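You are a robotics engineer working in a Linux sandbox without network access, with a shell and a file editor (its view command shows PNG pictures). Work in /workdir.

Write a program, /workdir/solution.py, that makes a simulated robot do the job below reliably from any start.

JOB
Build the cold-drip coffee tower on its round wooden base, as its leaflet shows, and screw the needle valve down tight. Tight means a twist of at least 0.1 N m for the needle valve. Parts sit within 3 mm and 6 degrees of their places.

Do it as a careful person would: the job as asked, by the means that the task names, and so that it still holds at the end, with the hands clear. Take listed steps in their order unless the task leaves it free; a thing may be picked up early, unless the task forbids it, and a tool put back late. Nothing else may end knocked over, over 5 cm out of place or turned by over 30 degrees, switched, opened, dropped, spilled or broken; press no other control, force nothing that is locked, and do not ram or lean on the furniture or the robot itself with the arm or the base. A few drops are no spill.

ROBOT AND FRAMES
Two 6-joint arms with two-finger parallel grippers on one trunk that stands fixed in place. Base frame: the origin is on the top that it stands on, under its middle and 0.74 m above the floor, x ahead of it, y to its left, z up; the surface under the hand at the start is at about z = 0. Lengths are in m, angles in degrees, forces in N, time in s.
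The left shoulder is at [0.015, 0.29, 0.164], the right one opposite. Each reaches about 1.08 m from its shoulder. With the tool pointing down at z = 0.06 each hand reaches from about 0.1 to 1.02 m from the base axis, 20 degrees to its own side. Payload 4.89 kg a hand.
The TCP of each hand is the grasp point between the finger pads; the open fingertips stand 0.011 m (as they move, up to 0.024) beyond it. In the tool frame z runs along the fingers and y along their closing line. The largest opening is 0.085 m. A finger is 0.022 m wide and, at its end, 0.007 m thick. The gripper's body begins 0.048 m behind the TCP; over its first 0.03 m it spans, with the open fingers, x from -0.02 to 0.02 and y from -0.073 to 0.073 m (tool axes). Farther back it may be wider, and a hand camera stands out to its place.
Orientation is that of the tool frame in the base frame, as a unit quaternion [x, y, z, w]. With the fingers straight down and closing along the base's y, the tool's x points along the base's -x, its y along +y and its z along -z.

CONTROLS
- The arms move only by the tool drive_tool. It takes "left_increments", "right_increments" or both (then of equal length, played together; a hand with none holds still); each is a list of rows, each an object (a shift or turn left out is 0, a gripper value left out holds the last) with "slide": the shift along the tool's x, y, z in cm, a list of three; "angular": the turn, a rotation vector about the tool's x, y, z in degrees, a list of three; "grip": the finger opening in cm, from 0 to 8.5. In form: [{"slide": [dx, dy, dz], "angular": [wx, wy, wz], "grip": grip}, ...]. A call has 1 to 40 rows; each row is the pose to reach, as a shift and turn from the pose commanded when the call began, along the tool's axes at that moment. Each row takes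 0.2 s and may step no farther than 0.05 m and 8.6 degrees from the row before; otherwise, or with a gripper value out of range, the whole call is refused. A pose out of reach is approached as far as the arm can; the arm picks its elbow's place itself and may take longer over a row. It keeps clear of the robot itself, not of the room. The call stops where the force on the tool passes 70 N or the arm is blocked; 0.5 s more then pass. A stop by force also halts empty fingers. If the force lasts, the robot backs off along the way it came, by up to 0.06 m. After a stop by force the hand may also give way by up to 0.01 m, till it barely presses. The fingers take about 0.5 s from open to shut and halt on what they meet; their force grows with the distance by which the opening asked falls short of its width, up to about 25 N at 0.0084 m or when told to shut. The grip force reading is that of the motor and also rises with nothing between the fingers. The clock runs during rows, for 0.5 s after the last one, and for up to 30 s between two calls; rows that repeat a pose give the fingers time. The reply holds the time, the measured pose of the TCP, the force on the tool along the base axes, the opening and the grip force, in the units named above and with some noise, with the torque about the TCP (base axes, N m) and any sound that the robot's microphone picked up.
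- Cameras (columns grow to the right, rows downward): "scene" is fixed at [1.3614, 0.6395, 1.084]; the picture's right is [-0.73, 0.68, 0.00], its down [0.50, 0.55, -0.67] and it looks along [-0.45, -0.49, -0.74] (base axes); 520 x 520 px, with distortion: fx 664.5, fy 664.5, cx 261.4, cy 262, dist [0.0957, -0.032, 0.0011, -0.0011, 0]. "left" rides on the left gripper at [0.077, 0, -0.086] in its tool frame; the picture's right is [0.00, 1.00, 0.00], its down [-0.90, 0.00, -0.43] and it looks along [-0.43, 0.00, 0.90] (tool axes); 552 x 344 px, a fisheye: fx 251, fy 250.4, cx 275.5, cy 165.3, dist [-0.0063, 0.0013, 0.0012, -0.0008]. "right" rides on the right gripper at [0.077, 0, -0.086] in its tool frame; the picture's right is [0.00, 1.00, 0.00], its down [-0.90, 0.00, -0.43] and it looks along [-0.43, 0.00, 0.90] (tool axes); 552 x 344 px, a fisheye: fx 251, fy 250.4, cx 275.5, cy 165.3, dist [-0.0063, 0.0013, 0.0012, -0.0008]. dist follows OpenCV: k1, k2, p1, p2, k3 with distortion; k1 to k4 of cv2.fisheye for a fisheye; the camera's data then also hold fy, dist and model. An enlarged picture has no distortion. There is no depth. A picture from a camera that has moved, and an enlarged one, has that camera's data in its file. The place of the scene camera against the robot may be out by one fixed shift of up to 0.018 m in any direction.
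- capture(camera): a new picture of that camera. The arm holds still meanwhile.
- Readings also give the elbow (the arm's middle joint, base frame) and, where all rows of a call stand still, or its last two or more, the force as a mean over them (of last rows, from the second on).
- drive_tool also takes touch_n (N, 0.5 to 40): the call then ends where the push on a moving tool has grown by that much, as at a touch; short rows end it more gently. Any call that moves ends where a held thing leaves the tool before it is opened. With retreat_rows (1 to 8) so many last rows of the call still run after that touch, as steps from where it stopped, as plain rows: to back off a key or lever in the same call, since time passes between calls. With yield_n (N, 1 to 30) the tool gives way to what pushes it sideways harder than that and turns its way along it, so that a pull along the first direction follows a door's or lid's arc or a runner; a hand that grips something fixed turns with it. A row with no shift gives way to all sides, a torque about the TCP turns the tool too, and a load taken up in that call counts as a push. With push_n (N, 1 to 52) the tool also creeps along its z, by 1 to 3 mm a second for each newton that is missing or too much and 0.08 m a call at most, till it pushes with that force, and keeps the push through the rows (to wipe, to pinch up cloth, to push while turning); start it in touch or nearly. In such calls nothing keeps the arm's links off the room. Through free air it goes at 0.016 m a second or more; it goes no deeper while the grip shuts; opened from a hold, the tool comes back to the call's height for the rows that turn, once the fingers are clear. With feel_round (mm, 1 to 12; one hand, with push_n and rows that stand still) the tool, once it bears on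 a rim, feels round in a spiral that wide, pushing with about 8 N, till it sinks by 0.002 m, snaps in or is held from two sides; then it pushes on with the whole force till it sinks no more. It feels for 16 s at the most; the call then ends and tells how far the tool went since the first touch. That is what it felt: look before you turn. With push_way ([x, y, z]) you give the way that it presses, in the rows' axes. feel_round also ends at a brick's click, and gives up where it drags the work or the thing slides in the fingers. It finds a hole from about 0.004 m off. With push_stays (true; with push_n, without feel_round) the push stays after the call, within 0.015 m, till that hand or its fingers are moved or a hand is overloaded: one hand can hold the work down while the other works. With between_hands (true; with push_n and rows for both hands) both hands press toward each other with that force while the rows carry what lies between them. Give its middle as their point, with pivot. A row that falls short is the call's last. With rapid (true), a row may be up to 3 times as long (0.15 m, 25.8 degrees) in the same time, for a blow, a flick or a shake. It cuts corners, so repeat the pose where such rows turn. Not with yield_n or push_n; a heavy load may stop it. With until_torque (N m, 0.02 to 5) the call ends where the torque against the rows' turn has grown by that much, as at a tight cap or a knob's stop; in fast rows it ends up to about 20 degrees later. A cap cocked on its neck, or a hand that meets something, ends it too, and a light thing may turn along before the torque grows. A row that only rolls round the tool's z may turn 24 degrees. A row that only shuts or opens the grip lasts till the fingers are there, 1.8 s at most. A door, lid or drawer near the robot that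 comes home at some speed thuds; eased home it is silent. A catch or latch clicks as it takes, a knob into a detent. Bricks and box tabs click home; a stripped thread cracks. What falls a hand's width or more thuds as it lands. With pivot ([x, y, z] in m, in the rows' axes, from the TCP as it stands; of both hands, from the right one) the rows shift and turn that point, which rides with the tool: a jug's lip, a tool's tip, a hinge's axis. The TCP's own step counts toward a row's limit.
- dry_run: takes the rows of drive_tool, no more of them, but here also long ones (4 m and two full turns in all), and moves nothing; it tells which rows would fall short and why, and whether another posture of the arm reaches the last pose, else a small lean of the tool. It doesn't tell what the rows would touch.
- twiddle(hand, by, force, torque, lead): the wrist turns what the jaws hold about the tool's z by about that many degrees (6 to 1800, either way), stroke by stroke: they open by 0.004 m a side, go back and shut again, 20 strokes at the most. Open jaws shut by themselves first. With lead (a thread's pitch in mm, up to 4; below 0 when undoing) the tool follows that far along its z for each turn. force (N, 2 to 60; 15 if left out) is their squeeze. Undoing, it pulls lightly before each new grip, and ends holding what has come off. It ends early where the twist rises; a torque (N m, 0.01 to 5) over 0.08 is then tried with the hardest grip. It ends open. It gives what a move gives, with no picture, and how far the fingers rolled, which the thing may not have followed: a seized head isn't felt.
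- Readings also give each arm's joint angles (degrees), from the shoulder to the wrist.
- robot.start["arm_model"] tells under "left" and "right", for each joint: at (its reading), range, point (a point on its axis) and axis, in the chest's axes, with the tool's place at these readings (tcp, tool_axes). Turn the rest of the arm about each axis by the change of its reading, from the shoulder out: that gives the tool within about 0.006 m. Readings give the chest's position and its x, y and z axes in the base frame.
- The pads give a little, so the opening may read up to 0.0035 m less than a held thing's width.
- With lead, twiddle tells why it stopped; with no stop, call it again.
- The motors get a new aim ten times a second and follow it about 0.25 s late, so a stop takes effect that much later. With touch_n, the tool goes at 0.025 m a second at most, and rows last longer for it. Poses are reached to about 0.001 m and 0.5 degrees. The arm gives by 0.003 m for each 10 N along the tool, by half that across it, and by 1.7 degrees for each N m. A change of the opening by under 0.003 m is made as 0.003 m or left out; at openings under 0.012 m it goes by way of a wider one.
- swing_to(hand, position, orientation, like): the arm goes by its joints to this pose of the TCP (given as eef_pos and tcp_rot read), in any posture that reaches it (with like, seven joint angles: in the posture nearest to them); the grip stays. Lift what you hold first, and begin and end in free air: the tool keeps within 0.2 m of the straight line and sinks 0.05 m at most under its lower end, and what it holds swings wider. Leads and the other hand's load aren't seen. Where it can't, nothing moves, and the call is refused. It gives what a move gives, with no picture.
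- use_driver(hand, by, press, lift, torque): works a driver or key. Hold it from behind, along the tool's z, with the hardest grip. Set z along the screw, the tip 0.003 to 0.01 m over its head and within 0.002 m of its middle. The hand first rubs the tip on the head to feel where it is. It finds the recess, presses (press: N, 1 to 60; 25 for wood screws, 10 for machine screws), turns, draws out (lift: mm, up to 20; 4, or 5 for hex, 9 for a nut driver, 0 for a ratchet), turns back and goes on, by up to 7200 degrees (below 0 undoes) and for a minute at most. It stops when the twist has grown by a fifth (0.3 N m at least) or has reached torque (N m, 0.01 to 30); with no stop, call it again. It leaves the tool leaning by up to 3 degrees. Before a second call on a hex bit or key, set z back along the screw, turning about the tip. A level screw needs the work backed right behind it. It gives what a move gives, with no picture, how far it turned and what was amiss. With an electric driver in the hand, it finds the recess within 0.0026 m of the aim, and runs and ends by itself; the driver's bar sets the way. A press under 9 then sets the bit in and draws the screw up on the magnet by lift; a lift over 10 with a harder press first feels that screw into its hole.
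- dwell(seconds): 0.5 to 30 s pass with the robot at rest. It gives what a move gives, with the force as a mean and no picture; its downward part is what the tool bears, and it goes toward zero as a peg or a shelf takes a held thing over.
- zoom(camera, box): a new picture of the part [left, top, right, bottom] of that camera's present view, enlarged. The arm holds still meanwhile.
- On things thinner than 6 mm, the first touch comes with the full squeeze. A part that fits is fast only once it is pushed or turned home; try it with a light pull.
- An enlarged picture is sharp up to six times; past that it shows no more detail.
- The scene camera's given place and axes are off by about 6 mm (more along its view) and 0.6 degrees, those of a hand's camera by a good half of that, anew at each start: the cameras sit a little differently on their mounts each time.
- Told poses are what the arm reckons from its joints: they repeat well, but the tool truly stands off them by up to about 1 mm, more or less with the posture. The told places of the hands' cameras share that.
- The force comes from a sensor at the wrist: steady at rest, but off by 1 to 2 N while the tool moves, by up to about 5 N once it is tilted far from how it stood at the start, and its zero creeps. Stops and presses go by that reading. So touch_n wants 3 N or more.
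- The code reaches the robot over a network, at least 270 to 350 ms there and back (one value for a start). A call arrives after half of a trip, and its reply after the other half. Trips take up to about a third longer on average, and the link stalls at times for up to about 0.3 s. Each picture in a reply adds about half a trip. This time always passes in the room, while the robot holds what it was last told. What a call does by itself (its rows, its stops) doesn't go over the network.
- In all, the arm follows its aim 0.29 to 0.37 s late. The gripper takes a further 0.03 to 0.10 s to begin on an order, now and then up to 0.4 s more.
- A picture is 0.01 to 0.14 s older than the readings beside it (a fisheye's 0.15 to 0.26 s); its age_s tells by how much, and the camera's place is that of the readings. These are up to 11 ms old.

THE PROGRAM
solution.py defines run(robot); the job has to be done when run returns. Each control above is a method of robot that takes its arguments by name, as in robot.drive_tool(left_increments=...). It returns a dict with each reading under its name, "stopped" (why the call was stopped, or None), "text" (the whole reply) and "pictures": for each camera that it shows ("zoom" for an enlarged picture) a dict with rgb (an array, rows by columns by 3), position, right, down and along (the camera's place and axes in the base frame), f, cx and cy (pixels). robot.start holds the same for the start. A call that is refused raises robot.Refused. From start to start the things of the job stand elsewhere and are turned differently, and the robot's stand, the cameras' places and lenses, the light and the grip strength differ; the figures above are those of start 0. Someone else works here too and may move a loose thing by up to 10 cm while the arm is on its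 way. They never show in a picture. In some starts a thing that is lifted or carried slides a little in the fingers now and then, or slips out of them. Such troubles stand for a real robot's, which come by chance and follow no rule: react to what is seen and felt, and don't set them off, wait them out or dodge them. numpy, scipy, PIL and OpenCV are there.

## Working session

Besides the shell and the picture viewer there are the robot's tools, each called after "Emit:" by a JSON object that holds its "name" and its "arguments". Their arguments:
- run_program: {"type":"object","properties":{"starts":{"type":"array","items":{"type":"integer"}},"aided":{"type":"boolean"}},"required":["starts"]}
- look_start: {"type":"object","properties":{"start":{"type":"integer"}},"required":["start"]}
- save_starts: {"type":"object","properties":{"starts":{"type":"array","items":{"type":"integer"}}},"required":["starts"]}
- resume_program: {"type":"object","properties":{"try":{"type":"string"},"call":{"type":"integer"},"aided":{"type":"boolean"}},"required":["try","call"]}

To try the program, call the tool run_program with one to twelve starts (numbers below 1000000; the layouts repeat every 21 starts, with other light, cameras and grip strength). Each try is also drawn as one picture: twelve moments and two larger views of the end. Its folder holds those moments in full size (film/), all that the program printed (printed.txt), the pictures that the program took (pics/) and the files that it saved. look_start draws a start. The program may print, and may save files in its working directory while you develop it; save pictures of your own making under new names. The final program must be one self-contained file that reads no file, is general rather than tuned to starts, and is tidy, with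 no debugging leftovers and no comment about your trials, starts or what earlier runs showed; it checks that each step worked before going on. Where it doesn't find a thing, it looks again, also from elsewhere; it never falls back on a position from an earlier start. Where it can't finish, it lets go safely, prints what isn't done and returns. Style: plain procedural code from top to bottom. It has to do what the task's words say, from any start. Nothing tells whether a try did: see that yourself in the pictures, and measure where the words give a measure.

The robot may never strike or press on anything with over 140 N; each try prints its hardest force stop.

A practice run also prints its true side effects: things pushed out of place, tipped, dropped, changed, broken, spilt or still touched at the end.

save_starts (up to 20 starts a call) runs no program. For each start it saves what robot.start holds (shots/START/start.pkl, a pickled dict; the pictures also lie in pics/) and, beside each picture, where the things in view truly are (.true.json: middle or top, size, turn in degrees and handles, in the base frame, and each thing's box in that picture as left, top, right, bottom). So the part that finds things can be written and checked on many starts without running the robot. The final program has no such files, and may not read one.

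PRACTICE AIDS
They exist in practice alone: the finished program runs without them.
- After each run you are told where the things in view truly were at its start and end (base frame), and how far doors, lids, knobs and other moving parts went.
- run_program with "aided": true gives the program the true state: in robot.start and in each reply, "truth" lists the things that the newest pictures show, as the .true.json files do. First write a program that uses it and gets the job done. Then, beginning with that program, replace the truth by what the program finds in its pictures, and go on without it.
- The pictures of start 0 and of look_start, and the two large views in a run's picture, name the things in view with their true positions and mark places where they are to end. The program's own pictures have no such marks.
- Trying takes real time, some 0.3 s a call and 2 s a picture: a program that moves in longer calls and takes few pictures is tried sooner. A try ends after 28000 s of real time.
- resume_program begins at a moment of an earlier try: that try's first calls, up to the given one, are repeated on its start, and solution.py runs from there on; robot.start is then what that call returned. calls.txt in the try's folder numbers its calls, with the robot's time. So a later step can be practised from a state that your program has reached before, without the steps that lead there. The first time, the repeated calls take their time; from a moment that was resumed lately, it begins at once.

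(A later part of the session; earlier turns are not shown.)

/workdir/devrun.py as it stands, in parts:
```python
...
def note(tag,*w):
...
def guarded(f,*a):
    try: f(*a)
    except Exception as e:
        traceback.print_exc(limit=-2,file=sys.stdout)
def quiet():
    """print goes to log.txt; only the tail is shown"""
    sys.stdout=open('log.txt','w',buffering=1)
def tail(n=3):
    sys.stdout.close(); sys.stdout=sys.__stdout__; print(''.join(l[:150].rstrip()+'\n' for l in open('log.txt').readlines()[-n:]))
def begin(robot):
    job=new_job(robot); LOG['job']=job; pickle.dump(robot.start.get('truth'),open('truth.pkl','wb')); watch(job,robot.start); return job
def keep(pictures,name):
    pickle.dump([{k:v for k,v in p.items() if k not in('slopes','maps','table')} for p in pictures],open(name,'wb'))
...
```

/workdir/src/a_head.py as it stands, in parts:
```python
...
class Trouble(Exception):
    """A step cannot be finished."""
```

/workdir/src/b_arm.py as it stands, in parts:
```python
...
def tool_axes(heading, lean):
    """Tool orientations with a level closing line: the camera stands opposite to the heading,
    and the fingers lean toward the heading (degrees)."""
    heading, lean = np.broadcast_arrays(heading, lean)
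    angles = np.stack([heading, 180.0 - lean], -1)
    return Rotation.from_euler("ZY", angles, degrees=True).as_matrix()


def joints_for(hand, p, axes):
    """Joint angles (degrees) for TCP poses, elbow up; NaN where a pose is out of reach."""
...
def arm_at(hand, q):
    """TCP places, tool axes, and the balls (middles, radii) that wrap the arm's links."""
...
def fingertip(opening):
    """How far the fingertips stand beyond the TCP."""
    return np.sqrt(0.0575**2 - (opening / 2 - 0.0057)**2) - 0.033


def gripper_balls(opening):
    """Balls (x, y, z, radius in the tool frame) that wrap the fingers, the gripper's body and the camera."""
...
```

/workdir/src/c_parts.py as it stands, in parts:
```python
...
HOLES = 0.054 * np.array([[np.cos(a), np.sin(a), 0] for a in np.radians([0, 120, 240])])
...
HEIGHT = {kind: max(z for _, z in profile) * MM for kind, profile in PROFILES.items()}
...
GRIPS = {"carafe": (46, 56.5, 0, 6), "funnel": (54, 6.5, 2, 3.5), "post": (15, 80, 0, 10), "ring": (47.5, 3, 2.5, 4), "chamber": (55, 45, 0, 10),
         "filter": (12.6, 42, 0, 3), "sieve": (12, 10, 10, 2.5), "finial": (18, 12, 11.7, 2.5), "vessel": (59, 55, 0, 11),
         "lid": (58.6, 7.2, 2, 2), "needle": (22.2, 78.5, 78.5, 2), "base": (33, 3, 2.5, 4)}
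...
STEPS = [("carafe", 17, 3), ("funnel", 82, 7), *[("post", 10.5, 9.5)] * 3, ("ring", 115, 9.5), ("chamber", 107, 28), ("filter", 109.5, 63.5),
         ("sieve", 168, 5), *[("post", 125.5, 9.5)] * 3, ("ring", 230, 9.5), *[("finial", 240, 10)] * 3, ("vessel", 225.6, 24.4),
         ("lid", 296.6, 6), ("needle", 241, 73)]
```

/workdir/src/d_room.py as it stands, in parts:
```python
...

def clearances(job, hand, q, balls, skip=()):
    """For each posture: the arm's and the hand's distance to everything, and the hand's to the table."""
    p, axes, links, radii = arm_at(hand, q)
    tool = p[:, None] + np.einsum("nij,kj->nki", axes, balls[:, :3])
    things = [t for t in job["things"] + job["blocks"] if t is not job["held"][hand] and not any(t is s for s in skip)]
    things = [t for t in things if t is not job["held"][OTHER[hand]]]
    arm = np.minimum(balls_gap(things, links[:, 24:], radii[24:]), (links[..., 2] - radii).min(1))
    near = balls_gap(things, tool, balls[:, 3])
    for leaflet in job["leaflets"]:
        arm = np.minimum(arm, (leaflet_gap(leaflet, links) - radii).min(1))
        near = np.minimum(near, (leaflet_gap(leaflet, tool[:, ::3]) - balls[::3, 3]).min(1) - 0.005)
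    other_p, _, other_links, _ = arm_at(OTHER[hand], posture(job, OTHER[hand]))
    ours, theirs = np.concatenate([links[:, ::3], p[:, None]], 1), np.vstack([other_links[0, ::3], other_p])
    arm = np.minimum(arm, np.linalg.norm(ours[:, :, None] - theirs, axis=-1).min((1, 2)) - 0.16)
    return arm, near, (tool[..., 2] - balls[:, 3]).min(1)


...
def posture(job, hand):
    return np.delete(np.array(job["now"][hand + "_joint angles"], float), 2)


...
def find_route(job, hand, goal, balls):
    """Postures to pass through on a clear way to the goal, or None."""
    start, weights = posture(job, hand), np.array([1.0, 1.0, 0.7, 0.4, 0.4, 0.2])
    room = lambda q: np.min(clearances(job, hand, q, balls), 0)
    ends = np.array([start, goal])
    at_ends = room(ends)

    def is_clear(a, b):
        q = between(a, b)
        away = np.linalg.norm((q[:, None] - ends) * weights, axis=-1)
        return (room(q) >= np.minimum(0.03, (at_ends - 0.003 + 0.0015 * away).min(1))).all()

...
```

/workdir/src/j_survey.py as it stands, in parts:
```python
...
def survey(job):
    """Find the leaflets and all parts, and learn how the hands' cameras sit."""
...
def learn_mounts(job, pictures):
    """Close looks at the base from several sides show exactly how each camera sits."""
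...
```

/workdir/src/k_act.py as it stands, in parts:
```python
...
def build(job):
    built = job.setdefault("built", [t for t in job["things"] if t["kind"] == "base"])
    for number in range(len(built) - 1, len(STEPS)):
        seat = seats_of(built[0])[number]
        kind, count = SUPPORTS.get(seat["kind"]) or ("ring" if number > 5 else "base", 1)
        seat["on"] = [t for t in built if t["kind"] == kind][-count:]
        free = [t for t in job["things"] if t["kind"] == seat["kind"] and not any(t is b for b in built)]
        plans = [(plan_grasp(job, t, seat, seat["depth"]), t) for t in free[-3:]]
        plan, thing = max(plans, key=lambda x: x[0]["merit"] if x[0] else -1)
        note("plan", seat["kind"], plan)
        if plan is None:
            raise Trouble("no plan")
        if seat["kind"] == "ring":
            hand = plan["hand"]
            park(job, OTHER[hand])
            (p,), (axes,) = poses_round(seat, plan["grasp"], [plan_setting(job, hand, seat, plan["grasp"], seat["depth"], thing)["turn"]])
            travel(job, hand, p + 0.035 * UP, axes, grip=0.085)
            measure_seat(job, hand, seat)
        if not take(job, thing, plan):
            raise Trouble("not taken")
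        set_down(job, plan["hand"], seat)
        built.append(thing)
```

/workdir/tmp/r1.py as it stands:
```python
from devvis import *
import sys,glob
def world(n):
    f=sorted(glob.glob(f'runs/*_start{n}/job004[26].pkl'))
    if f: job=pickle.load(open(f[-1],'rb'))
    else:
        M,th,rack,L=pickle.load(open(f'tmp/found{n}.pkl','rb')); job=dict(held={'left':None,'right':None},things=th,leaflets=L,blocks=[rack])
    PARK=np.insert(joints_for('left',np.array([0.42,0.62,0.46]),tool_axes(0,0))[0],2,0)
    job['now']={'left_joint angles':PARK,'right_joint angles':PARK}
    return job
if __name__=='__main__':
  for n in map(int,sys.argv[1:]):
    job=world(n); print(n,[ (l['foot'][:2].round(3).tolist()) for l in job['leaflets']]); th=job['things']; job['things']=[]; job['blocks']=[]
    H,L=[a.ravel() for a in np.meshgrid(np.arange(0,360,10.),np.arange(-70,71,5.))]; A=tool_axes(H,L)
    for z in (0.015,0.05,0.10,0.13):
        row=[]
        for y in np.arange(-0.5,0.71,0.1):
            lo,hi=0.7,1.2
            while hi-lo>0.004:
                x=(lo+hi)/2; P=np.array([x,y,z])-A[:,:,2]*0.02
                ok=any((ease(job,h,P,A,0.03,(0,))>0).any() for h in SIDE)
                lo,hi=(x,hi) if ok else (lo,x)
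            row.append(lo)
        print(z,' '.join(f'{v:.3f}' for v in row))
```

```bash
cd /workdir; sed -i '1,6d' tmp/p1.py; sed -i '1i from r1 import *' tmp/p1.py; head -5 tmp/p1.py; (./py tmp/p1.py 0 1 2 3 4 5 6 7 8 9 > tmp/a.txt &  ./py tmp/p1.py 10 11 12 13 14 15 16 17 18 19 > tmp/b.txt; wait); cat tmp/a.txt tmp/b.txt | sed -E 's#(post|ring|cara|funn|cham|filt|siev|fini|vess|lid|need):[lr]-?[0-9]+s?/(1\.0|0\.[6-9])/(1\.0|0\.[6-9])#.#g'
```

```text
from r1 import *
if __name__=='__main__':
  for n in map(int,sys.argv[1:]):
    job=world(n); base=of(job,'base')[0]; t0=time.time(); out=[]; left=list(job['things'])
    for seat in seats_of(base):
0 [ 0.8  -0.03] 14 . FUNNEL@0.95,-0.02 . . . . . . siev:r-10/0.5/1.0 . . . . . . . . . .
1 [0.86 0.21] 9 . . . . . . . . SIEVE@0.99,-0.01 . . . . fini:r-45s/0.7/0.5 FINIAL@0.93,0.07 FINIAL@0.82,-0.03 VESSEL@1.05,0.18 LID@0.89,-0.04(grab ok) .
2 [ 0.83 -0.03] 13 . funn:l-25/0.5/1.0 . . . . . . SIEVE@0.96,-0.02 . . . . fini:r-20s/0.4/0.7 . fini:l-15s/0.4/0.7 . . .
3 [ 0.82 -0.01] 12 . . . . . . . . . . . . . . . . VESSEL@0.95,0.02 LID@0.95,-0.20 .
4 [0.83 0.02] 14 . . . . . . . . siev:r-10/0.4/1.0 . . . . . . . . LID@0.95,-0.24(grab ok) .
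5 [ 0.83 -0.01] 11 . . . . . . . . SIEVE@0.95,0.04 . . . . . . . . . .
6 [ 0.8  -0.03] 11 . funn:l-30s/0.2/1.0 . . . . . filt:r-20s/0.2/0.7 SIEVE@0.95,-0.08 . . . . . . . . lid:r-30/0.7/0.5 .
7 [ 0.82 -0.01] 15 . funn:l-35/0.4/1.0 . . . . cham:l-40s/0.4/1.0 . SIEVE@0.96,-0.12 . . . . . . . . . .
8 [0.86 0.18] 11 . . . . . . . . . . . . . . . FINIAL@1.00,-0.11 VESSEL@1.00,0.19 LID@0.83,0.03 .
9 [0.76 0.19] 10 . . . . . . . . SIEVE@0.95,-0.08 . . . . . . . . LID@0.98,0.17 .
10 [0.87 0.15] 14 . . . . . . . . SIEVE@0.96,-0.07 . . . . . . . . lid:r-45/1.0/0.4 .
11 [0.96 0.01] 28 cara:l-40s/1.0/0.5 funn:l-35/0.8/0.5 POST@0.69,-0.31(grab ok) . . . . filt:r-35/0.4/0.6 . . . . . . . FINIAL@0.98,-0.19 . lid:l-45/1.0/0.4 .
12 [0.82 0.  ] 11 . FUNNEL@0.97,0.06 . . . . CHAMBER@0.98,-0.08 . . . . . . . . . . . .
13 [0.81 0.04] 8 . . . . . . . . . . . . . fini:r-25s/0.4/0.7 FINIAL@0.94,-0.05 FINIAL@0.99,-0.15 . . .
14 [0.84 0.04] 14 . FUNNEL@0.94,-0.14 . . . . . FILTER@0.97,-0.04 siev:r-15/0.5/1.0 . . . . . . . . lid:r-25/1.0/0.5 .
15 [0.79 0.23] 10 . . . . . . . FILTER@1.02,0.12 . . . . . . fini:r-45s/0.2/0.7 FINIAL@0.95,0.09 VESSEL@1.01,0.02 lid:r-35/0.2/0.4 .
16 [0.87 0.14] 15 . funn:l-25/0.4/1.0 . . . . . . . . . . . . FINIAL@0.91,-0.12 FINIAL@0.83,-0.01(grab ok) VESSEL@0.93,-0.01 LID@0.94,-0.15(grab ok) .
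17 [ 0.82 -0.01] 12 . . . . . . cham:l-40s/0.3/1.0 FILTER@0.99,-0.02 . . . . . . . . . lid:r-15s/0.1/0.8 .
18 [0.87 0.14] 14 . FUNNEL@1.05,0.13 . . . . . filt:l-25/0.3/0.7 . . . . ring:l-20/0.5/1.0 . FINIAL@0.77,0.08(grab ok) FINIAL@0.84,-0.03(grab ok) . LID@0.99,-0.02 .
19 [0.87 0.13] 12 . FUNNEL@1.00,0.14 . . . . . FILTER@0.98,0.07 SIEVE@1.02,-0.13 . . . . . FINIAL@0.75,0.05 FINIAL@0.80,-0.26 vess:r-35/0.3/0.5 lid:r-40/1.0/0.4 .
```

```bash
cd /workdir
python3 - <<'E'
p='src/k_act.py'; s=open(p).read()
s=s.replace('''            raise Trouble("no plan")
''','''            built.append({"kind": "none"})
            continue
''')
open(p,'w').write(s)
E
cat > solution.py <<'E'
import sys; sys.path.insert(0,'/workdir')
from devrun import *
def go(robot):
    job=begin(robot); low=survey(job); keep(low,'low.pkl'); note('plan','surveyed'); print(len(job['things']),'things',len(job['leaflets']),'leaflets')
    learn_mounts(job,low); build(job)
def run(robot):
    quiet(); guarded(go,robot); tail(1)
E
```

```text
(no output)
```

Emit:
{"name": "run_program", "arguments": {"starts": [0,5], "aided": true}}

```text
start 0: the program ran to its end; ended at 309 s after 151 calls; force stops 0; side effects: dt filter is still touched; picture: runs/020_start0/film.png
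truly, at the start (base frame, m): tower base middle [0.797, -0.027, 0.01], turned 4.0 degrees; tower post middle [0.733, -0.193, 0.07], turned 90.0 degrees; tower post middle [0.687, -0.319, 0.07], turned 90.0 degrees; tower post middle [0.687, -0.277, 0.07], turned 90.0 degrees; tower post middle [0.687, -0.235, 0.07], turned 90.0 degrees; tower post middle [0.687, -0.193, 0.07], turned 90.0 degrees; tower post middle [0.687, -0.151, 0.07], turned 90.0 degrees; brass finial middle [0.795, -0.237, 0.013], turned 68.0 degrees; brass finial middle [0.805, -0.188, 0.013], turned -91.0 degrees; brass finial middle [0.663, 0.032, 0.013], turned -67.0 degrees; tower ring middle [0.946, 0.274, 0.01], turned 180.0 degrees; tower ring middle [0.752, 0.317, 0.01], turned -111.0 degrees; small carafe middle [0.774, 0.125, 0.036], turned 106.0 degrees; drip funnel middle [0.951, -0.019, 0.009], turned -165.0 degrees; amber coffee chamber middle [0.912, 0.107, 0.033], turned -37.0 degrees; stemmed filter middle [0.926, -0.118, 0.027], turned 155.0 degrees
truly, at the end (base frame, m): tower base middle [0.797, -0.027, 0.01], turned 4.0 degrees; tower post middle [0.845, -0.051, 0.068], turned 103.0 degrees; tower post middle [0.687, -0.319, 0.07], turned 90.0 degrees; tower post middle [0.687, -0.277, 0.07], turned 90.0 degrees; tower post middle [0.687, -0.235, 0.07], turned 90.0 degrees; tower post middle [0.751, -0.057, 0.068], turned 103.0 degrees; tower post middle [0.793, 0.028, 0.068], turned 103.0 degrees; brass finial middle [0.795, -0.237, 0.013], turned 68.0 degrees; brass finial middle [0.805, -0.188, 0.013], turned -91.0 degrees; brass finial middle [0.663, 0.032, 0.013], turned -67.0 degrees; tower ring middle [0.946, 0.274, 0.01], turned 180.0 degrees; tower ring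 middle [0.797, -0.028, 0.135], turned -121.0 degrees; small carafe middle [0.797, -0.027, 0.052], turned 101.0 degrees; drip funnel middle [0.951, -0.019, 0.009], turned -165.0 degrees; amber coffee chamber middle [0.912, 0.107, 0.033], turned -37.0 degrees; stemmed filter middle [0.797, -0.026, 0.214], turned 159.0 degrees
IndexError: list index out of range

start 5: the program ran to its end; ended at 310 s after 142 calls; force stops 0; side effects: none; picture: runs/020_start5/film.png
truly, at the start (base frame, m): tower base middle [0.827, -0.011, 0.01], turned 88.0 degrees; tower post middle [0.733, -0.193, 0.07], turned 90.0 degrees; tower post middle [0.687, -0.319, 0.07], turned 90.0 degrees; tower post middle [0.687, -0.277, 0.07], turned 90.0 degrees; tower post middle [0.687, -0.235, 0.07], turned 90.0 degrees; tower post middle [0.687, -0.193, 0.07], turned 90.0 degrees; tower post middle [0.687, -0.151, 0.07], turned 90.0 degrees; brass finial middle [0.911, -0.318, 0.013], turned 27.0 degrees; brass finial middle [0.847, -0.307, 0.013], turned 56.0 degrees; brass finial middle [0.95, -0.344, 0.013], turned -51.0 degrees; tower ring middle [0.901, 0.35, 0.01], turned -83.0 degrees; tower ring middle [0.718, 0.3, 0.01], turned 95.0 degrees; small carafe middle [0.724, 0.138, 0.036], turned -77.0 degrees; drip funnel middle [0.851, 0.219, 0.009], turned -139.0 degrees; amber coffee chamber middle [0.837, 0.119, 0.033], turned 87.0 degrees; stemmed filter middle [0.94, -0.119, 0.027], turned -88.0 degrees
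truly, at the end (base frame, m): tower base middle [0.827, -0.011, 0.01], turned 88.0 degrees; tower post middle [0.856, 0.036, 0.068], turned 49.0 degrees; tower post middle [0.687, -0.319, 0.07], turned 90.0 degrees; tower post middle [0.772, -0.009, 0.068], turned 108.0 degrees; tower post middle [0.852, -0.059, 0.068], turned 99.0 degrees; tower post middle [0.687, -0.193, 0.07], turned 90.0 degrees; tower post middle [0.687, -0.151, 0.07], turned 90.0 degrees; brass finial middle [0.911, -0.318, 0.013], turned 27.0 degrees; brass finial middle [0.847, -0.307, 0.013], turned 56.0 degrees; brass finial middle [0.95, -0.344, 0.013], turned -51.0 degrees; tower ring middle [0.901, 0.35, 0.01], turned -83.0 degrees; tower ring middle [0.826, -0.01, 0.125], turned 88.0 degrees; small carafe middle [0.827, -0.011, 0.052], turned -89.0 degrees; drip funnel middle [0.851, 0.219, 0.009], turned -139.0 degrees; amber coffee chamber middle [0.837, 0.119, 0.033], turned 87.0 degrees; stemmed filter middle [0.986, -0.087, 0.027], turned -91.0 degrees
devjob.Trouble: not taken
```

```bash
cd /workdir; for n in 0 5; do echo == $n; grep -v '^      ' runs/020_start$n/log.txt | cut -c1-170 | tail -42; done
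```

```text
== 0
   @call 89 t 201.5
  015 look post agree 0.57 view 0.96 d=[0.2 -0.1 0.1] rot=[0.0 0.0 0.0] at [687.8 -150.9 13.1]
  016 hold post agree 0.62 view 0.89 d=[0.4 -0.0 -0.7] rot=[0.3 0.1 0.0] at [793.8 27.6 33.1]
  017 seat base agree 0.52 view 0.55 d=[0.0 -0.2 0.3] rot=[0.0 0.0 0.2] at [797.2 -27.1 0.3]
  short [-0.3 0.4 -0.1] merit=1 turn=280 short=0
  TRUTH @103 post now at [793 28 68]
  018 done post agree 0.71 view 0.92 d=[-0.0 0.7 -0.3] rot=[0.2 0.0 -0.0] at [793.8 27.5 10.2]
plan post merit=0.995 hand=right turn=270 opening=0.029 lift=0.055 lean=-5 shallow=0 taking=1 setting=0.999
   @call 104 t 226.2
  019 look post agree 0.61 view 0.96 d=[-0.4 -0.4 -0.1] rot=[0.0 0.0 0.0] at [687.3 -193.2 12.9]
  020 hold post agree 0.63 view 0.88 d=[0.3 0.0 -0.5] rot=[0.3 -0.0 -0.0] at [751.4 -57.2 34.2]
  021 seat base agree 0.55 view 0.57 d=[-0.2 0.0 0.7] rot=[0.0 0.0 0.4] at [796.9 -27.1 0.7]
  short [-0.3 -0.3 -0.1] merit=0.999 turn=280 short=0
  TRUTH @118 post now at [751 -57 68]
  022 done post agree 0.68 view 0.92 d=[-0.8 -0.2 -0.0] rot=[0.2 0.1 0.0] at [751.3 -57.4 10.5]
plan ring merit=0.000884 hand=right turn=350 opening=0.0615 lift=0.035 lean=25 shallow=0 taking=0.001 setting=0.731
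   @call 119 t 250.8
  023 seat post agree 0.72 view 0.65 d=[1.8 -0.3 0.1] rot=[0.0 0.0 0.0] at [847.2 -51.5 10.6]
  024 seat post agree 0.60 view 0.91 d=[0.3 1.0 0.5] rot=[0.0 0.0 0.0] at [794.2 27.8 11.0]
  025 seat post agree 0.68 view 0.91 d=[-0.1 0.1 0.1] rot=[0.0 0.0 0.0] at [752.0 -57.1 10.6]
  026 look ring agree 0.61 view 0.97 d=[-0.8 -1.5 0.5] rot=[0.0 0.0 0.8] at [751.5 317.6 0.5]
  TRUTH @128 ring now at [752 313 10]
  027 hold ring agree 0.54 view 0.83 d=[-0.1 -3.9 0.6] rot=[0.3 -0.2 -0.8] at [797.6 -31.5 138.8]
  028 seat post agree 0.61 view 0.25 d=[-1.2 1.3 -0.2] rot=[0.0 0.0 0.0] at [846.0 -50.2 10.3]
  029 seat post agree 0.00 view 0.00 d=[0.0 0.0 0.0] rot=[0.0 0.0 0.0] at [794.2 27.8 10.5]
  030 seat post agree 0.74 view 0.49 d=[-1.3 0.2 0.1] rot=[0.0 0.0 0.0] at [750.7 -56.9 10.6]
  short [0.1 -0.2 9.7] merit=0.737 turn=120 short=0
  TRUTH @142 ring now at [797 -28 135]
  031 done ring agree 0.56 view 0.92 d=[-0.5 -0.9 9.9] rot=[0.1 -0.2 -1.1] at [796.4 -27.3 124.9]
plan chamber None
   @call 143 t 288.9
plan filter merit=0.916 hand=right turn=230 opening=0.0266 lift=0.035 lean=-15 shallow=0 taking=0.958 setting=0.994
   @call 143 t 288.9
  032 look filter agree 0.74 view 1.00 d=[-1.0 -1.0 0.2] rot=[0.0 0.0 0.0] at [926.3 -118.4 0.2]
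  033 hold filter agree 0.68 view 0.75 d=[0.4 -0.4 0.6] rot=[-0.2 0.3 0.0] at [797.3 -26.7 187.2]
Traceback (most recent call last):
  File "/workdir/src/k_act.py", line 113, in set_down
    measure_seat(job, hand, seat)
    ~~~~~~~~~~~~^^^^^^^^^^^^^^^^^
  File "/workdir/src/k_act.py", line 94, in measure_seat
    support = seat["on"][0]
IndexError: list index out of range
== 5
plan post merit=0.988 hand=right turn=250 opening=0.029 lift=0.055 lean=-5 shallow=0 taking=0.992 setting=0.999
   @call 89 t 211.3
  015 look post agree 0.64 view 0.97 d=[-0.3 0.2 -0.4] rot=[0.0 0.0 0.0] at [686.8 -234.8 12.6]
  016 hold post agree 0.64 view 0.88 d=[0.4 -0.4 -0.6] rot=[-0.0 -0.2 -0.0] at [852.0 -58.7 33.2]
  017 seat base agree 0.62 view 0.59 d=[0.2 0.1 -0.1] rot=[0.0 0.0 -1.1] at [826.5 -11.0 -0.1]
  short [0.4 0.0 0.0] merit=0.999 turn=310 short=0
  TRUTH @103 post now at [852 -59 68]
  018 done post agree 0.68 view 0.93 d=[0.6 -0.0 0.1] rot=[0.1 0.0 0.0] at [852.3 -58.8 10.6]
plan post merit=0.995 hand=right turn=240 opening=0.029 lift=0.055 lean=-5 shallow=0 taking=0.999 setting=0.999
   @call 104 t 236.8
  019 look post agree 0.62 view 0.97 d=[-0.3 -0.1 -0.0] rot=[0.0 0.0 0.0] at [686.7 -277.0 13.0]
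  020 hold post agree 0.64 view 0.87 d=[0.3 0.2 -0.8] rot=[0.1 0.0 0.0] at [771.7 -9.2 33.8]
  021 seat base agree 0.59 view 0.55 d=[-0.0 0.2 0.1] rot=[0.0 0.0 0.2] at [826.5 -10.8 0.1]
  short [-0.5 -0.4 -0.3] merit=1 turn=320 short=0
  TRUTH @118 post now at [772 -9 68]
  022 done post agree 0.68 view 0.96 d=[-1.1 -0.1 0.2] rot=[0.1 0.1 0.0] at [771.4 -9.0 10.7]
plan ring merit=0.000884 hand=right turn=30 opening=0.0615 lift=0.035 lean=25 shallow=0 taking=0.001 setting=0.725
   @call 119 t 262.3
  023 seat post agree 0.69 view 0.67 d=[1.3 1.4 -0.1] rot=[0.0 0.0 0.0] at [855.6 36.6 10.4]
  024 seat post agree 0.60 view 0.91 d=[1.3 0.2 0.2] rot=[0.0 0.0 0.0] at [853.1 -58.5 10.7]
  025 seat post agree 0.69 view 0.91 d=[-1.4 0.1 0.4] rot=[0.0 0.0 0.0] at [771.1 -8.8 10.9]
  026 look ring agree 0.60 view 0.93 d=[-2.0 1.3 -0.2] rot=[0.0 0.0 0.7] at [717.5 300.1 -0.2]
  TRUTH @128 ring now at [718 295 10]
  027 hold ring agree 0.59 view 0.76 d=[-0.1 -4.5 -0.4] rot=[0.3 -0.2 -1.6] at [825.8 -14.5 137.6]
  028 seat post agree 0.58 view 0.10 d=[-0.4 -0.2 -0.1] rot=[0.0 0.0 0.0] at [855.2 36.4 10.4]
  029 seat post agree 0.58 view 0.36 d=[0.7 1.9 -0.0] rot=[0.0 0.0 0.0] at [853.8 -56.7 10.5]
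  030 seat post agree 0.81 view 0.34 d=[-0.1 -0.4 -0.0] rot=[0.0 0.0 0.0] at [771.1 -9.2 10.5]
  short [-0.3 -0.1 -0.2] merit=0.738 turn=0 short=0
  TRUTH @139 ring now at [826 -10 125]
  031 done ring agree 0.64 view 0.96 d=[-0.6 -0.2 -0.4] rot=[-0.0 -0.1 -1.5] at [826.2 -9.9 114.6]
plan chamber None
   @call 140 t 298.9
plan filter merit=0.692 hand=right turn=220 opening=0.0266 lift=0.035 lean=-15 shallow=0 taking=0.724 setting=0.99
   @call 140 t 298.9
  TRUTH @141 filter now at [986 -87 27]
  032 look filter agree 0.03 view 1.00 d=[0.2 -1.0 0.0] rot=[0.0 0.0 0.0] at [941.0 -121.1 0.0]
Traceback (most recent call last):
  File "solution.py", line 5, in go
    learn_mounts(job,low); build(job)
  File "/workdir/src/k_act.py", line 158, in build
    raise Trouble("not taken")
devjob.Trouble: not taken
```

```bash
cd /workdir; sed -n '/026 look ring/,/031 done/p' runs/020_start0/log.txt | cut -c1-220; sed -n '/026 look ring/,/031 done/p' runs/020_start5/log.txt | cut -c1-220; grep -h -A3 'look ring' runs/013_start8/log.txt | cut -c1-200;  grep -h 'hold ring\|plan ring' runs/013_start8/log.txt | cut -c1-200
```

```text
  026 look ring agree 0.61 view 0.97 d=[-0.8 -1.5 0.5] rot=[0.0 0.0 0.8] at [751.5 317.6 0.5]
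      127 drive r touch_n z=25.0 F=[-1.4 -0.4 0.2] M=[0.01 -0.18 -0.07] w=62.1 g=0 
  TRUTH @128 ring now at [752 313 10]
      128 drive r  z=26.6 F=[-1.3 -0.3 3.4] M=[0.08 0.03 -0.07] w=48.4 g=24 
  027 hold ring agree 0.54 view 0.83 d=[-0.1 -3.9 0.6] rot=[0.3 -0.2 -0.8] at [797.6 -31.5 138.8]
  028 seat post agree 0.61 view 0.25 d=[-1.2 1.3 -0.2] rot=[0.0 0.0 0.0] at [846.0 -50.2 10.3]
  029 seat post agree 0.00 view 0.00 d=[0.0 0.0 0.0] rot=[0.0 0.0 0.0] at [794.2 27.8 10.5]
  030 seat post agree 0.74 view 0.49 d=[-1.3 0.2 0.1] rot=[0.0 0.0 0.0] at [750.7 -56.9 10.6]
      137 drive r touch_n z=150.9 F=[-1.4 -0.2 -0.1] M=[-0.01 -0.12 -0.07] w=48.4 g=25 stopped in row 5 (right hand): the force on the tool changed by as much as was asked; the commanded pose now lies on the row's line, 
      138 drive r touch_n z=150.9 F=[-1.4 -0.1 0.6] M=[-0.03 -0.13 -0.07] w=48.4 g=25 stopped in row 4 (right hand): the force on the tool changed by as much as was asked; the commanded pose now lies on the row's line, a
      139 drive r touch_n z=150.9 F=[-1.6 0.1 0.3] M=[-0.04 -0.16 -0.09] w=48.4 g=25 stopped in row 4 (right hand): the force on the tool changed by as much as was asked; the commanded pose now lies on the row's line, as
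      140 drive r touch_n z=150.9 F=[-1.5 0.0 0.7] M=[-0.04 -0.14 -0.07] w=48.4 g=25 stopped in row 4 (right hand): the force on the tool changed by as much as was asked; the commanded pose now lies on the row's line, as
  short [0.1 -0.2 9.7] merit=0.737 turn=120 short=0
      141 drive r  z=150.8 F=[-1.4 0.0 0.1] M=[-0.07 -0.19 -0.09] w=55.7 g=0 
  TRUTH @142 ring now at [797 -28 135]
  031 done ring agree 0.56 view 0.92 d=[-0.5 -0.9 9.9] rot=[0.1 -0.2 -1.1] at [796.4 -27.3 124.9]
  026 look ring agree 0.60 view 0.93 d=[-2.0 1.3 -0.2] rot=[0.0 0.0 0.7] at [717.5 300.1 -0.2]
      127 drive r touch_n z=25.9 F=[-1.7 -1.7 2.7] M=[0.03 -0.25 -0.06] w=62.0 g=0 
  TRUTH @128 ring now at [718 295 10]
      128 drive r  z=27.1 F=[-2.7 -2.4 6.2] M=[-0.07 -0.32 -0.16] w=48.4 g=30 
  027 hold ring agree 0.59 view 0.76 d=[-0.1 -4.5 -0.4] rot=[0.3 -0.2 -1.6] at [825.8 -14.5 137.6]
  028 seat post agree 0.58 view 0.10 d=[-0.4 -0.2 -0.1] rot=[0.0 0.0 0.0] at [855.2 36.4 10.4]
  029 seat post agree 0.58 view 0.36 d=[0.7 1.9 -0.0] rot=[0.0 0.0 0.0] at [853.8 -56.7 10.5]
  030 seat post agree 0.81 view 0.34 d=[-0.1 -0.4 -0.0] rot=[0.0 0.0 0.0] at [771.1 -9.2 10.5]
      137 drive r touch_n z=142.4 F=[-0.9 -1.7 3.3] M=[0.02 -0.05 -0.02] w=48.4 g=30 stopped in row 11 (right hand): the force on the tool changed by as much as was asked; the commanded pose now lies on the row's line, a
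  short [-0.3 -0.1 -0.2] merit=0.738 turn=0 short=0
      138 drive r  z=142.4 F=[-1.2 -1.2 3.1] M=[-0.04 -0.18 -0.04] w=55.6 g=0 
  TRUTH @139 ring now at [826 -10 125]
  031 done ring agree 0.64 view 0.96 d=[-0.6 -0.2 -0.4] rot=[-0.0 -0.1 -1.5] at [826.2 -9.9 114.6]
  030 look ring agree 0.68 view 0.87 d=[-1.9 0.4 0.7] rot=[0.0 0.0 0.1] at [922.1 505.5 0.7]
      133 drive l touch_n z=24.5 F=[-0.5 0.6 1.3] M=[-0.06 -0.06 0.03] w=62.0 g=0 
      134 drive l  z=24.7 F=[-0.9 0.1 0.8] M=[0.06 -0.11 0.01] w=47.2 g=28 
  031 hold ring agree 0.70 view 0.75 d=[0.7 1.2 1.1] rot=[-0.1 0.3 -0.0] at [860.0 178.6 139.3]
--
  063 look ring agree 0.59 view 0.90 d=[-1.9 0.7 0.4] rot=[0.0 0.0 -0.5] at [754.2 536.7 0.4]
      244 drive l touch_n z=24.9 F=[-0.6 -0.3 1.1] M=[-0.01 -0.09 -0.01] w=62.0 g=0 
      245 drive l  z=24.7 F=[-1.4 0.3 2.6] M=[-0.17 -0.12 0.01] w=47.5 g=29 
  064 hold ring agree 0.66 view 0.76 d=[0.2 2.9 0.0] rot=[0.3 -0.0 0.9] at [860.1 180.6 254.0]
plan ring merit=0.986 hand=left turn=10 opening=0.0615 lift=0.035 lean=-5 shallow=0 taking=0.99 setting=0.99
  031 hold ring agree 0.70 view 0.75 d=[0.7 1.2 1.1] rot=[-0.1 0.3 -0.0] at [860.0 178.6 139.3]
plan ring merit=0.961 hand=left turn=290 opening=0.0615 lift=0.035 lean=-10 shallow=0 taking=0.988 setting=0.985
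  064 hold ring agree 0.66 view 0.76 d=[0.2 2.9 0.0] rot=[0.3 -0.0 0.9] at [860.1 180.6 254.0]
```

```bash
cd /workdir
cp src/i_plan.py tmp/i_plan_old.txt
cat > src/i_plan.py <<'E'

# ---------------------------------------------------------------- choosing grasps

LEANS, DEPTHS = (a.ravel() for a in np.meshgrid(np.arange(-120, 121, 5.0), [0, 1]))
GAPS = (0.014, 0.007)


def grasps_for(kind):
    """Tool poses in a part's own frame that pinch it, for each lean of the fingers from its axis, deep or shallow."""
    width, covered, lowest, spare = np.array(GRIPS[kind]) * MM
    axes, slant = tool_axes(0.0, LEANS), np.radians(abs(LEANS))
    aside, beyond = np.clip(LEANS / 45, -1, 1) * 0.007, np.clip(abs(LEANS) / 30 - 1.5, 0, 1) * 0.005
    height = np.maximum(covered + beyond, lowest + (0.011 - abs(aside)) * np.sin(slant) + beyond * np.cos(slant)) + DEPTHS * spare
    pinch = np.c_[0 * height, np.full(len(height), 0.0442 * (kind == "ring")), height]
    return pinch - np.einsum("nij,nj->ni", axes, np.c_[aside, 0 * aside, fingertip(width) - beyond]), axes


def lies(thing):
    return thing["axes"][2, 2] < 0.7


def spins(thing):
    """The turns about a part's axis from which it can be held."""
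    if lies(thing):
        return np.degrees(np.arctan2(thing["axes"][2, 1], thing["axes"][2, 0])) + np.array([0, 180])
    return np.arange(0, 360, 10.0)


def poses_round(thing, grasps, turns):
    """The tool poses, by grasp and turn, of grasps that are turned about the part's axis."""
    axes = thing["axes"] @ Rotation.from_euler("z", np.reshape(turns, (-1, 1)), degrees=True).as_matrix()
    return thing["foot"] + np.einsum("tij,gj->gti", axes, np.reshape(grasps[0], (-1, 3))), axes @ np.reshape(grasps[1], (-1, 1, 3, 3))


def ease(job, hand, places, axes, opening, shifts, skip=()):
    """How comfortably a hand stands in these poses when shifted in these ways: 1 at best, and 0 or less where it cannot."""
    shape, places, axes = places.shape[:-1], places.reshape(-1, 3), axes.reshape(-1, 3, 3)
    merit, balls = np.where(axes[:, 2, 2] < -0.15, 1.0, -1.0), gripper_balls(opening)
    for shift in shifts:
        merit[np.isnan(joints_for(hand, places + shift, axes)).any(1)] = -1
    for shift in shifts:
        alive = np.flatnonzero(merit > 0)
        if len(alive):
            q = joints_for(hand, places[alive] + shift, axes[alive])
            arm, near, table = clearances(job, hand, q, balls, skip)
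            joints = np.min([q[:, 2] - 12, (q[:, 4] - 13) / 2, (167 - q[:, 4]) / 2, (174 - abs(q[:, 5])) / 0.8], 0)
            merit[alive] = np.min([merit[alive], (arm - 0.004) / 0.02, (near - 0.0007) / 0.005, (table - 0.0007) / 0.001, joints / 16], 0)
    steep = np.degrees(np.arccos(axes[:, 2] @ CAMERA_IN_TOOL / np.linalg.norm(CAMERA_IN_TOOL)))
    return (merit * np.interp(steep, [45, 80, 130], [1, 0.55, 0.1])).reshape(shape)


def lift_for(thing):
    """How far to lift a part straight up before it may go anywhere."""
    return 0.035 + 0.02 * (thing["foot"][2] > 0.003 and not lies(thing))


def taking_merits(job, hand, thing, pose, gap, wanted=slice(None)):
    """By grasp and turn: how well a hand can take a part that rests in this pose, or put it down so."""
    places, axes = poses_round(pose, [g[wanted] for g in grasps_for(thing["kind"])], spins(pose))
    merits = np.full((len(LEANS), places.shape[1]), -1.0)
    merits[wanted] = ease(job, hand, places, axes, GRIPS[thing["kind"]][0] * MM + gap, np.outer([0, 1, 0.5], lift_for(pose) * UP), [thing])
    return merits * (1 - 0.15 * (gap < max(GAPS)))


def setting_merits(job, hand, thing, seat, grasps, turns):
    """By grasp and turn: how well a hand can bring a part to its seat, and from how far above to let it slide home."""
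    places, axes = poses_round(seat, grasps, turns)
    shorts = np.array(SHORTS.get(seat["kind"], [0])) * MM
    merits = np.array([(1 - 15 * short) * ease(job, hand, places, axes, GRIPS[seat["kind"]][0] * MM + 0.006,
                                              np.outer([short, seat["depth"] + 0.014, (short + seat["depth"]) / 2 + 0.007], UP), [thing])
                       for short in shorts])
    return merits.max(0), shorts[merits.argmax(0)]


def seat_merits(job, thing, seat):
    """For each hand, by grasp and by the turn at which it takes the part: how well it can then set it in its seat."""
    merits = {}
    for hand in SIDE:
        table = setting_merits(job, hand, thing, seat, grasps_for(seat["kind"]), spins(seat))[0]
        merits[hand] = np.tile(table.reshape(len(LEANS), 3, -1).max(1), 3) if "holes" in seat else table.max(1, keepdims=True)
    return merits


def plan_grasp(job, thing, after=None, pose=None):
    """The best way to take a part, given how well each grasp serves afterwards; its merit is 0 if there is none."""
    pose, best = pose or thing, {"merit": 0.0}
    worth = ((1 - 0.3 * DEPTHS) * np.interp(abs(LEANS + 4), [0, 60, 125], [1, 0.75, 0.6]))[:, None]
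    for hand in SIDE:
        later = np.ones_like(worth) if after is None else after[hand]
        for gap in GAPS:
            wanted = (later * worth).max(1) * (1 - 0.15 * (gap < max(GAPS))) > best["merit"]
            if wanted.any():
                merits = np.minimum(taking_merits(job, hand, thing, pose, gap, wanted), later) * worth
                grasp, turn = np.unravel_index(merits.argmax(), merits.shape)
                if merits.max() > best["merit"]:
                    best = {"merit": merits.max(), "hand": hand, "number": grasp, "grasp": [g[grasp] for g in grasps_for(thing["kind"])],
                            "turn": spins(pose)[turn], "opening": GRIPS[thing["kind"]][0] * MM + gap}
    return best


def seats_of(base):
    """Where each part of the tower belongs, in the order of the leaflet."""
    seats = []
    holes = sorted(HOLES @ base["axes"].T, key=lambda hole: -hole[0])
    for number, (kind, height, depth) in enumerate(STEPS):
        nth = STEPS[:number].count((kind, height, depth))
        seat = {"kind": kind, "foot": base["foot"] + [0, 0, height * MM], "axes": base["axes"], "depth": depth * MM}
        if kind in ("post", "finial"):
            seat["foot"] = seat["foot"] + holes[nth]
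        if kind == "ring":
            seat["holes"] = True
        seats.append(seat)
    return seats
E
python3 - <<'E'
p='src/c_parts.py'; s=open(p).read()
s+='''# Parts that may be let go some way (mm) over their seats, since they slide home by themselves.
SHORTS = {"filter": (0, 7, 14, 21), "finial": (0, 4), "post": (0, 4)}
'''
open(p,'w').write(s)
p='src/d_room.py'; s=open(p).read()
old=s[s.index('    other_p, _, other_links, _ = arm_at(OTHER'):s.index('    return arm, near, (tool[')]
s=s.replace(old,'''    other_p, _, other_links, _ = arm_at(OTHER[hand], joints_for(OTHER[hand], *parking(OTHER[hand])) if parked else posture(job, OTHER[hand]))
    ours, theirs = np.concatenate([links[:, ::4], p[:, None]], 1), np.vstack([other_links[0, ::4], other_p])
    arm = np.minimum(arm, np.sqrt(((ours**2).sum(-1)[..., None] - 2 * ours @ theirs.T + (theirs**2).sum(1)).min((1, 2))) - 0.16)
''')
s=s.replace('''def clearances(job, hand, q, balls, skip=()):
    """For each posture: the arm's and the hand's distance to everything, and the hand's to the table."""''','''def parking(hand):
    """The pose in which a hand is out of the other's way."""
    return np.array([0.42, 0.62 * SIDE[hand], 0.46]), tool_axes(0, 0)


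def clearances(job, hand, q, balls, skip=(), parked=True):
    """For each posture: the arm's and the hand's distance to everything, and the hand's to the table."""''')
s=s.replace('room = lambda q: np.min(clearances(job, hand, q, balls), 0)','room = lambda q: np.min(clearances(job, hand, q, balls, parked=False), 0)')
s=s.replace('np.einsum("nij,kj->nki", axes, balls[:, :3])','balls[:, :3] @ axes.transpose(0, 2, 1)')
open(p,'w').write(s)
E
cat > tmp/p1.py <<'E'
from r1 import *
def hook_ok(job,t):
    needle=of(job,'needle')[0]; best=0
    off={'lid':(0,4),'funnel':(0,3),'vessel':(-16,19),'chamber':(-16,6),'sieve':(12,10),'filter':(24,1),'finial':(15,2),'ring':(-19,3),'carafe':(42,3)}[t['kind']]
    pose=dict(kind='needle',foot=t['foot']*[1,1,0]+[off[0]*MM,0,off[1]*MM],axes=np.eye(3))
    rise=HEIGHT[t['kind']]+0.008-off[1]*MM
    for h in SIDE:
        P,A=poses_round(pose,grasps_for('needle'),np.arange(0,360,10.))
        m=ease(job,h,P,A,0.022,[0*UP,rise*UP],[needle]).max(1)
        k=taking_merits(job,h,needle,needle,0.014).max(1)
        best=max(best,np.minimum(m,k).max())
    return best
if __name__=='__main__':
  for n in map(int,sys.argv[1:]):
    job=world(n); now=world(n); base=of(job,'base')[0]; t0=time.time(); out=[]; left=list(job['things'])
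    for seat in seats_of(base):
        c=[t for t in left if t['kind']==seat['kind']]; A=seat_merits(job,c[0],seat); P=[(plan_grasp(job,t,A),t) for t in c[:3]]
        pl,t=max(P,key=lambda x:x[0]['merit']); sm=max(a.max() for a in A.values())
        if pl['merit']<0.25:
            t0_=now['things'][[i for i,x in enumerate(job['things']) if x is t][0]]
            g=plan_grasp(now,t0_)['merit']
            out.append(f"{seat['kind']}{'L'*lies(t)}@{t['foot'][0]:.2f},{t['foot'][1]:.2f} m{pl['merit']:.2f} now{g:.2f}"+(f" seat{sm:.2f}" if sm<0.7 else '')+(f" hook{hook_ok(now,t0_):.2f}" if g<0.15 and t['kind']!='post' else '')+';')
        left=[x for x in left if x is not t]; t.update(foot=seat['foot'],axes=seat['axes'])
    print(n,base['foot'][:2].round(2),round(time.time()-t0),' '.join(out),flush=True)
E
export OMP_NUM_THREADS=1 OPENBLAS_NUM_THREADS=1; (./py tmp/p1.py 0 1 2 3 4 5 6 7 8 9 > tmp/a.txt 2>&1 &  ./py tmp/p1.py 10 11 12 13 14 15 16 17 18 19 > tmp/b.txt 2>&1; wait); cat tmp/a.txt tmp/b.txt
```

```text
Traceback (most recent call last):
  File "/workdir/tmp/p1.py", line 22, in <module>
    out.append(f"{seat['kind']}{'L'*lies(t)}@{t['foot'][0]:.2f},{t['foot'][1]:.2f} m{pl['merit']:.2f} now{g:.2f}"+(f" seat{sm:.2f}" if sm<0.7 else '')+(f" hook{hook_ok(now,t0_):.2f}" if g<0.15 and t['kind']!='post' else '')+';')
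                                ~~~^~~~~~~~
TypeError: can't multiply sequence by non-int of type 'numpy.bool'
Traceback (most recent call last):
  File "/workdir/tmp/p1.py", line 22, in <module>
    out.append(f"{seat['kind']}{'L'*lies(t)}@{t['foot'][0]:.2f},{t['foot'][1]:.2f} m{pl['merit']:.2f} now{g:.2f}"+(f" seat{sm:.2f}" if sm<0.7 else '')+(f" hook{hook_ok(now,t0_):.2f}" if g<0.15 and t['kind']!='post' else '')+';')
                                ~~~^~~~~~~~
TypeError: can't multiply sequence by non-int of type 'numpy.bool'
```

```bash
cd /workdir; sed -i "s/{'L'\*lies(t)}/{'L'*int(lies(t))}/" tmp/p1.py; cat py; export OMP_NUM_THREADS=1 OPENBLAS_NUM_THREADS=1; (./py tmp/p1.py 0 1 2 3 4 5 6 7 8 9 > tmp/a.txt 2>&1 &  ./py tmp/p1.py 10 11 12 13 14 15 16 17 18 19 > tmp/b.txt 2>&1; wait); cat tmp/a.txt tmp/b.txt
```

```text
#!/bin/bash
cd /workdir; export OMP_NUM_THREADS=1 OPENBLAS_NUM_THREADS=1; PYTHONPATH=/workdir:$PYTHONPATH exec python3 "$@"
0 [ 0.8  -0.03] 23 funnel@0.95,-0.02 m0.00 now0.00 hook0.74;
1 [0.86 0.21] 19 sieve@0.99,-0.01 m0.00 now0.00 hook0.00; finial@0.93,0.07 m0.00 now0.68; finialL@0.82,-0.03 m0.00 now0.00 hook1.00; vessel@1.05,0.18 m0.00 now0.00 hook0.55; lid@0.89,-0.04 m0.00 now0.48;
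2 [ 0.83 -0.03] 20 sieve@0.96,-0.02 m0.00 now0.00 hook0.45;
3 [ 0.82 -0.01] 20 vessel@0.95,0.02 m0.00 now0.49; lid@0.95,-0.20 m0.00 now0.00 hook1.00;
4 [0.83 0.02] 18 lid@0.95,-0.24 m0.00 now0.08 hook1.00;
5 [ 0.83 -0.01] 18 sieve@0.95,0.04 m0.00 now0.00 hook1.00;
6 [ 0.8  -0.03] 21 funnel@0.93,0.05 m0.15 now0.15; filter@0.99,-0.20 m0.17 now0.17; sieve@0.95,-0.08 m0.00 now0.00 hook1.00;
7 [ 0.82 -0.01] 19 chamber@0.94,0.05 m0.24 now0.73; sieve@0.96,-0.12 m0.00 now0.00 hook1.00;
8 [0.86 0.18] 17 finial@1.00,-0.11 m0.00 now0.00 hook0.01; vessel@1.00,0.19 m0.00 now0.50; lid@0.83,0.03 m0.00 now1.00;
9 [0.76 0.19] 23 sieve@0.95,-0.08 m0.00 now0.00 hook0.70; lid@0.98,0.17 m0.00 now0.06 hook1.00;
10 [0.87 0.15] 17 sieve@0.96,-0.07 m0.00 now0.00 hook0.21;
11 [0.96 0.01] 7 post@0.69,-0.31 m0.00 now1.00 seat-0.01; finial@0.98,-0.19 m0.00 now0.00 hook1.00;
12 [0.82 0.  ] 18 funnel@0.97,0.06 m0.00 now0.00 hook1.00; chamber@0.98,-0.08 m0.00 now0.00 hook1.00;
13 [0.81 0.04] 19 finial@0.94,-0.05 m0.00 now0.00 hook0.93; finial@0.99,-0.15 m0.00 now0.00 hook0.67;
14 [0.84 0.04] 16 funnel@0.94,-0.14 m0.00 now0.00 hook1.00; filter@0.97,-0.04 m0.00 now0.00 hook0.00;
15 [0.79 0.23] 23 filter@1.02,0.12 m0.00 now0.00 hook0.00; finial@0.82,-0.02 m0.11 now0.15 hook1.00; finial@0.95,0.09 m0.00 now0.27; vessel@1.01,0.02 m0.00 now0.00 hook0.13; lid@0.91,-0.07 m0.18 now0.55;
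16 [0.87 0.14] 17 finial@0.91,-0.12 m0.00 now0.00 hook0.94; finial@0.83,-0.01 m0.00 now0.09 hook1.00; vessel@0.93,-0.01 m0.00 now0.45; lid@0.94,-0.15 m0.00 now0.00 hook0.84;
17 [ 0.82 -0.01] 21 chamber@0.95,0.05 m0.22 now0.65; filter@0.99,-0.02 m0.00 now0.00 hook0.00; lid@0.93,-0.17 m0.11 now0.12 hook1.00;
18 [0.87 0.14] 16 funnel@1.05,0.13 m0.00 now0.00 hook0.00; finial@0.77,0.08 m0.00 now1.00; finial@0.84,-0.03 m0.00 now0.23; lid@0.99,-0.02 m0.00 now0.00 hook0.00;
19 [0.87 0.13] 15 funnel@1.00,0.14 m0.00 now0.00 hook1.00; filter@0.98,0.07 m0.00 now0.00 hook0.00; sieve@1.02,-0.13 m0.00 now0.00 hook0.00; finial@0.75,0.05 m0.00 now0.93; finialL@0.80,-0.26 m0.00 now0.63;
```

```bash
cd /workdir; cat > tmp/r2.py <<'E'
from r1 import *
for n in map(int,sys.argv[1:]):
    job=world(n); print(n,[ (l['foot'][:2].round(3).tolist()) for l in job['leaflets']]); job['things']=[]; job['blocks']=[]
    H,L=[a.ravel() for a in np.meshgrid(np.arange(0,360,10.),np.arange(-75,76,5.))]; A=tool_axes(H,L)
    ys=np.arange(-0.4,0.41,0.1); print('     ',' '.join(f'{v:5.2f}' for v in ys))
    for z in (0.012,0.045,0.085,0.11,0.14):
        row=[]
        for y in ys:
            lo,hi=0.7,1.2
            while hi-lo>0.004:
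                x=(lo+hi)/2; P=np.array([x,y,z])-A[:,:,2]*0.022
                ok=any((ease(job,h,P,A,0.03,[0*UP])>0.05).any() for h in SIDE)
                lo,hi=(x,hi) if ok else (lo,x)
            P=np.array([lo,y,z])-A[:,:,2]*0.022; M=np.array([ease(job,h,P,A,0.03,[0*UP]) for h in SIDE]); i,k=np.unravel_index(M.argmax(),M.shape)
            row.append(f"{lo:.3f}{'lr'[i]}{abs(L[k]):02.0f}/{joints_for(list(SIDE)[i],P[k],A[k])[0,2]:.0f}")
        print(z,' '.join(row))
E
./py tmp/r2.py 17 18
```

```text
17 [[0.456, 0.194], [0.595, -0.301], [0.592, 0.65], [0.486, -0.77]]
      -0.40 -0.30 -0.20 -0.10 -0.00  0.10  0.20  0.30  0.40
0.012 1.005r40/57 0.973r15/45 0.954r15/45 0.919r15/43 0.930l30/50 0.977l35/54 1.005l40/59 1.005l35/55 0.977l15/48
0.045 1.032r35/44 1.012r20/39 0.997r20/37 0.966r20/38 0.958l35/46 1.001l40/51 1.024l40/53 1.020l40/53 1.016l25/47
0.085 1.059r30/36 1.052r30/36 1.036r30/35 1.005r30/36 0.981l40/44 1.020l45/49 1.044l45/50 1.052l45/50 1.048l35/47
0.11 1.079r45/38 1.071r35/34 1.055r35/33 1.024r35/34 0.997l45/43 1.032l45/44 1.052l45/47 1.059l40/45 1.063l40/46
0.14 1.095r40/31 1.091r40/30 1.071r40/31 1.044r40/32 1.009l50/42 1.040l50/45 1.063l50/46 1.075l45/43 1.079l45/45
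18 [[0.648, -0.152], [0.537, 0.301], [0.536, -0.62], [0.645, 0.802]]
      -0.40 -0.30 -0.20 -0.10 -0.00  0.10  0.20  0.30  0.40
0.012 1.016r25/48 1.012r30/52 0.989r30/51 0.895r45/51 0.911l25/48 0.962l25/48 0.993l25/48 1.009l25/49 1.016l25/48
0.045 1.044r35/50 1.036r35/50 1.012r35/47 0.938r15/36 0.950l30/43 0.993l35/49 1.020l35/49 1.036l35/49 1.044l35/50
0.085 1.067r40/46 1.059r40/46 1.040r40/45 0.993r25/33 0.977l35/39 1.016l40/46 1.044l40/45 1.063l40/45 1.071l40/44
0.11 1.083r45/44 1.075r45/45 1.052r45/45 1.016r30/29 0.993l40/39 1.032l45/44 1.055l45/45 1.075l45/45 1.083l45/44
0.14 1.095r50/43 1.087r50/43 1.067r45/40 1.040r35/25 1.009l45/37 1.044l45/38 1.071l50/43 1.087l50/43 1.095l50/43
```

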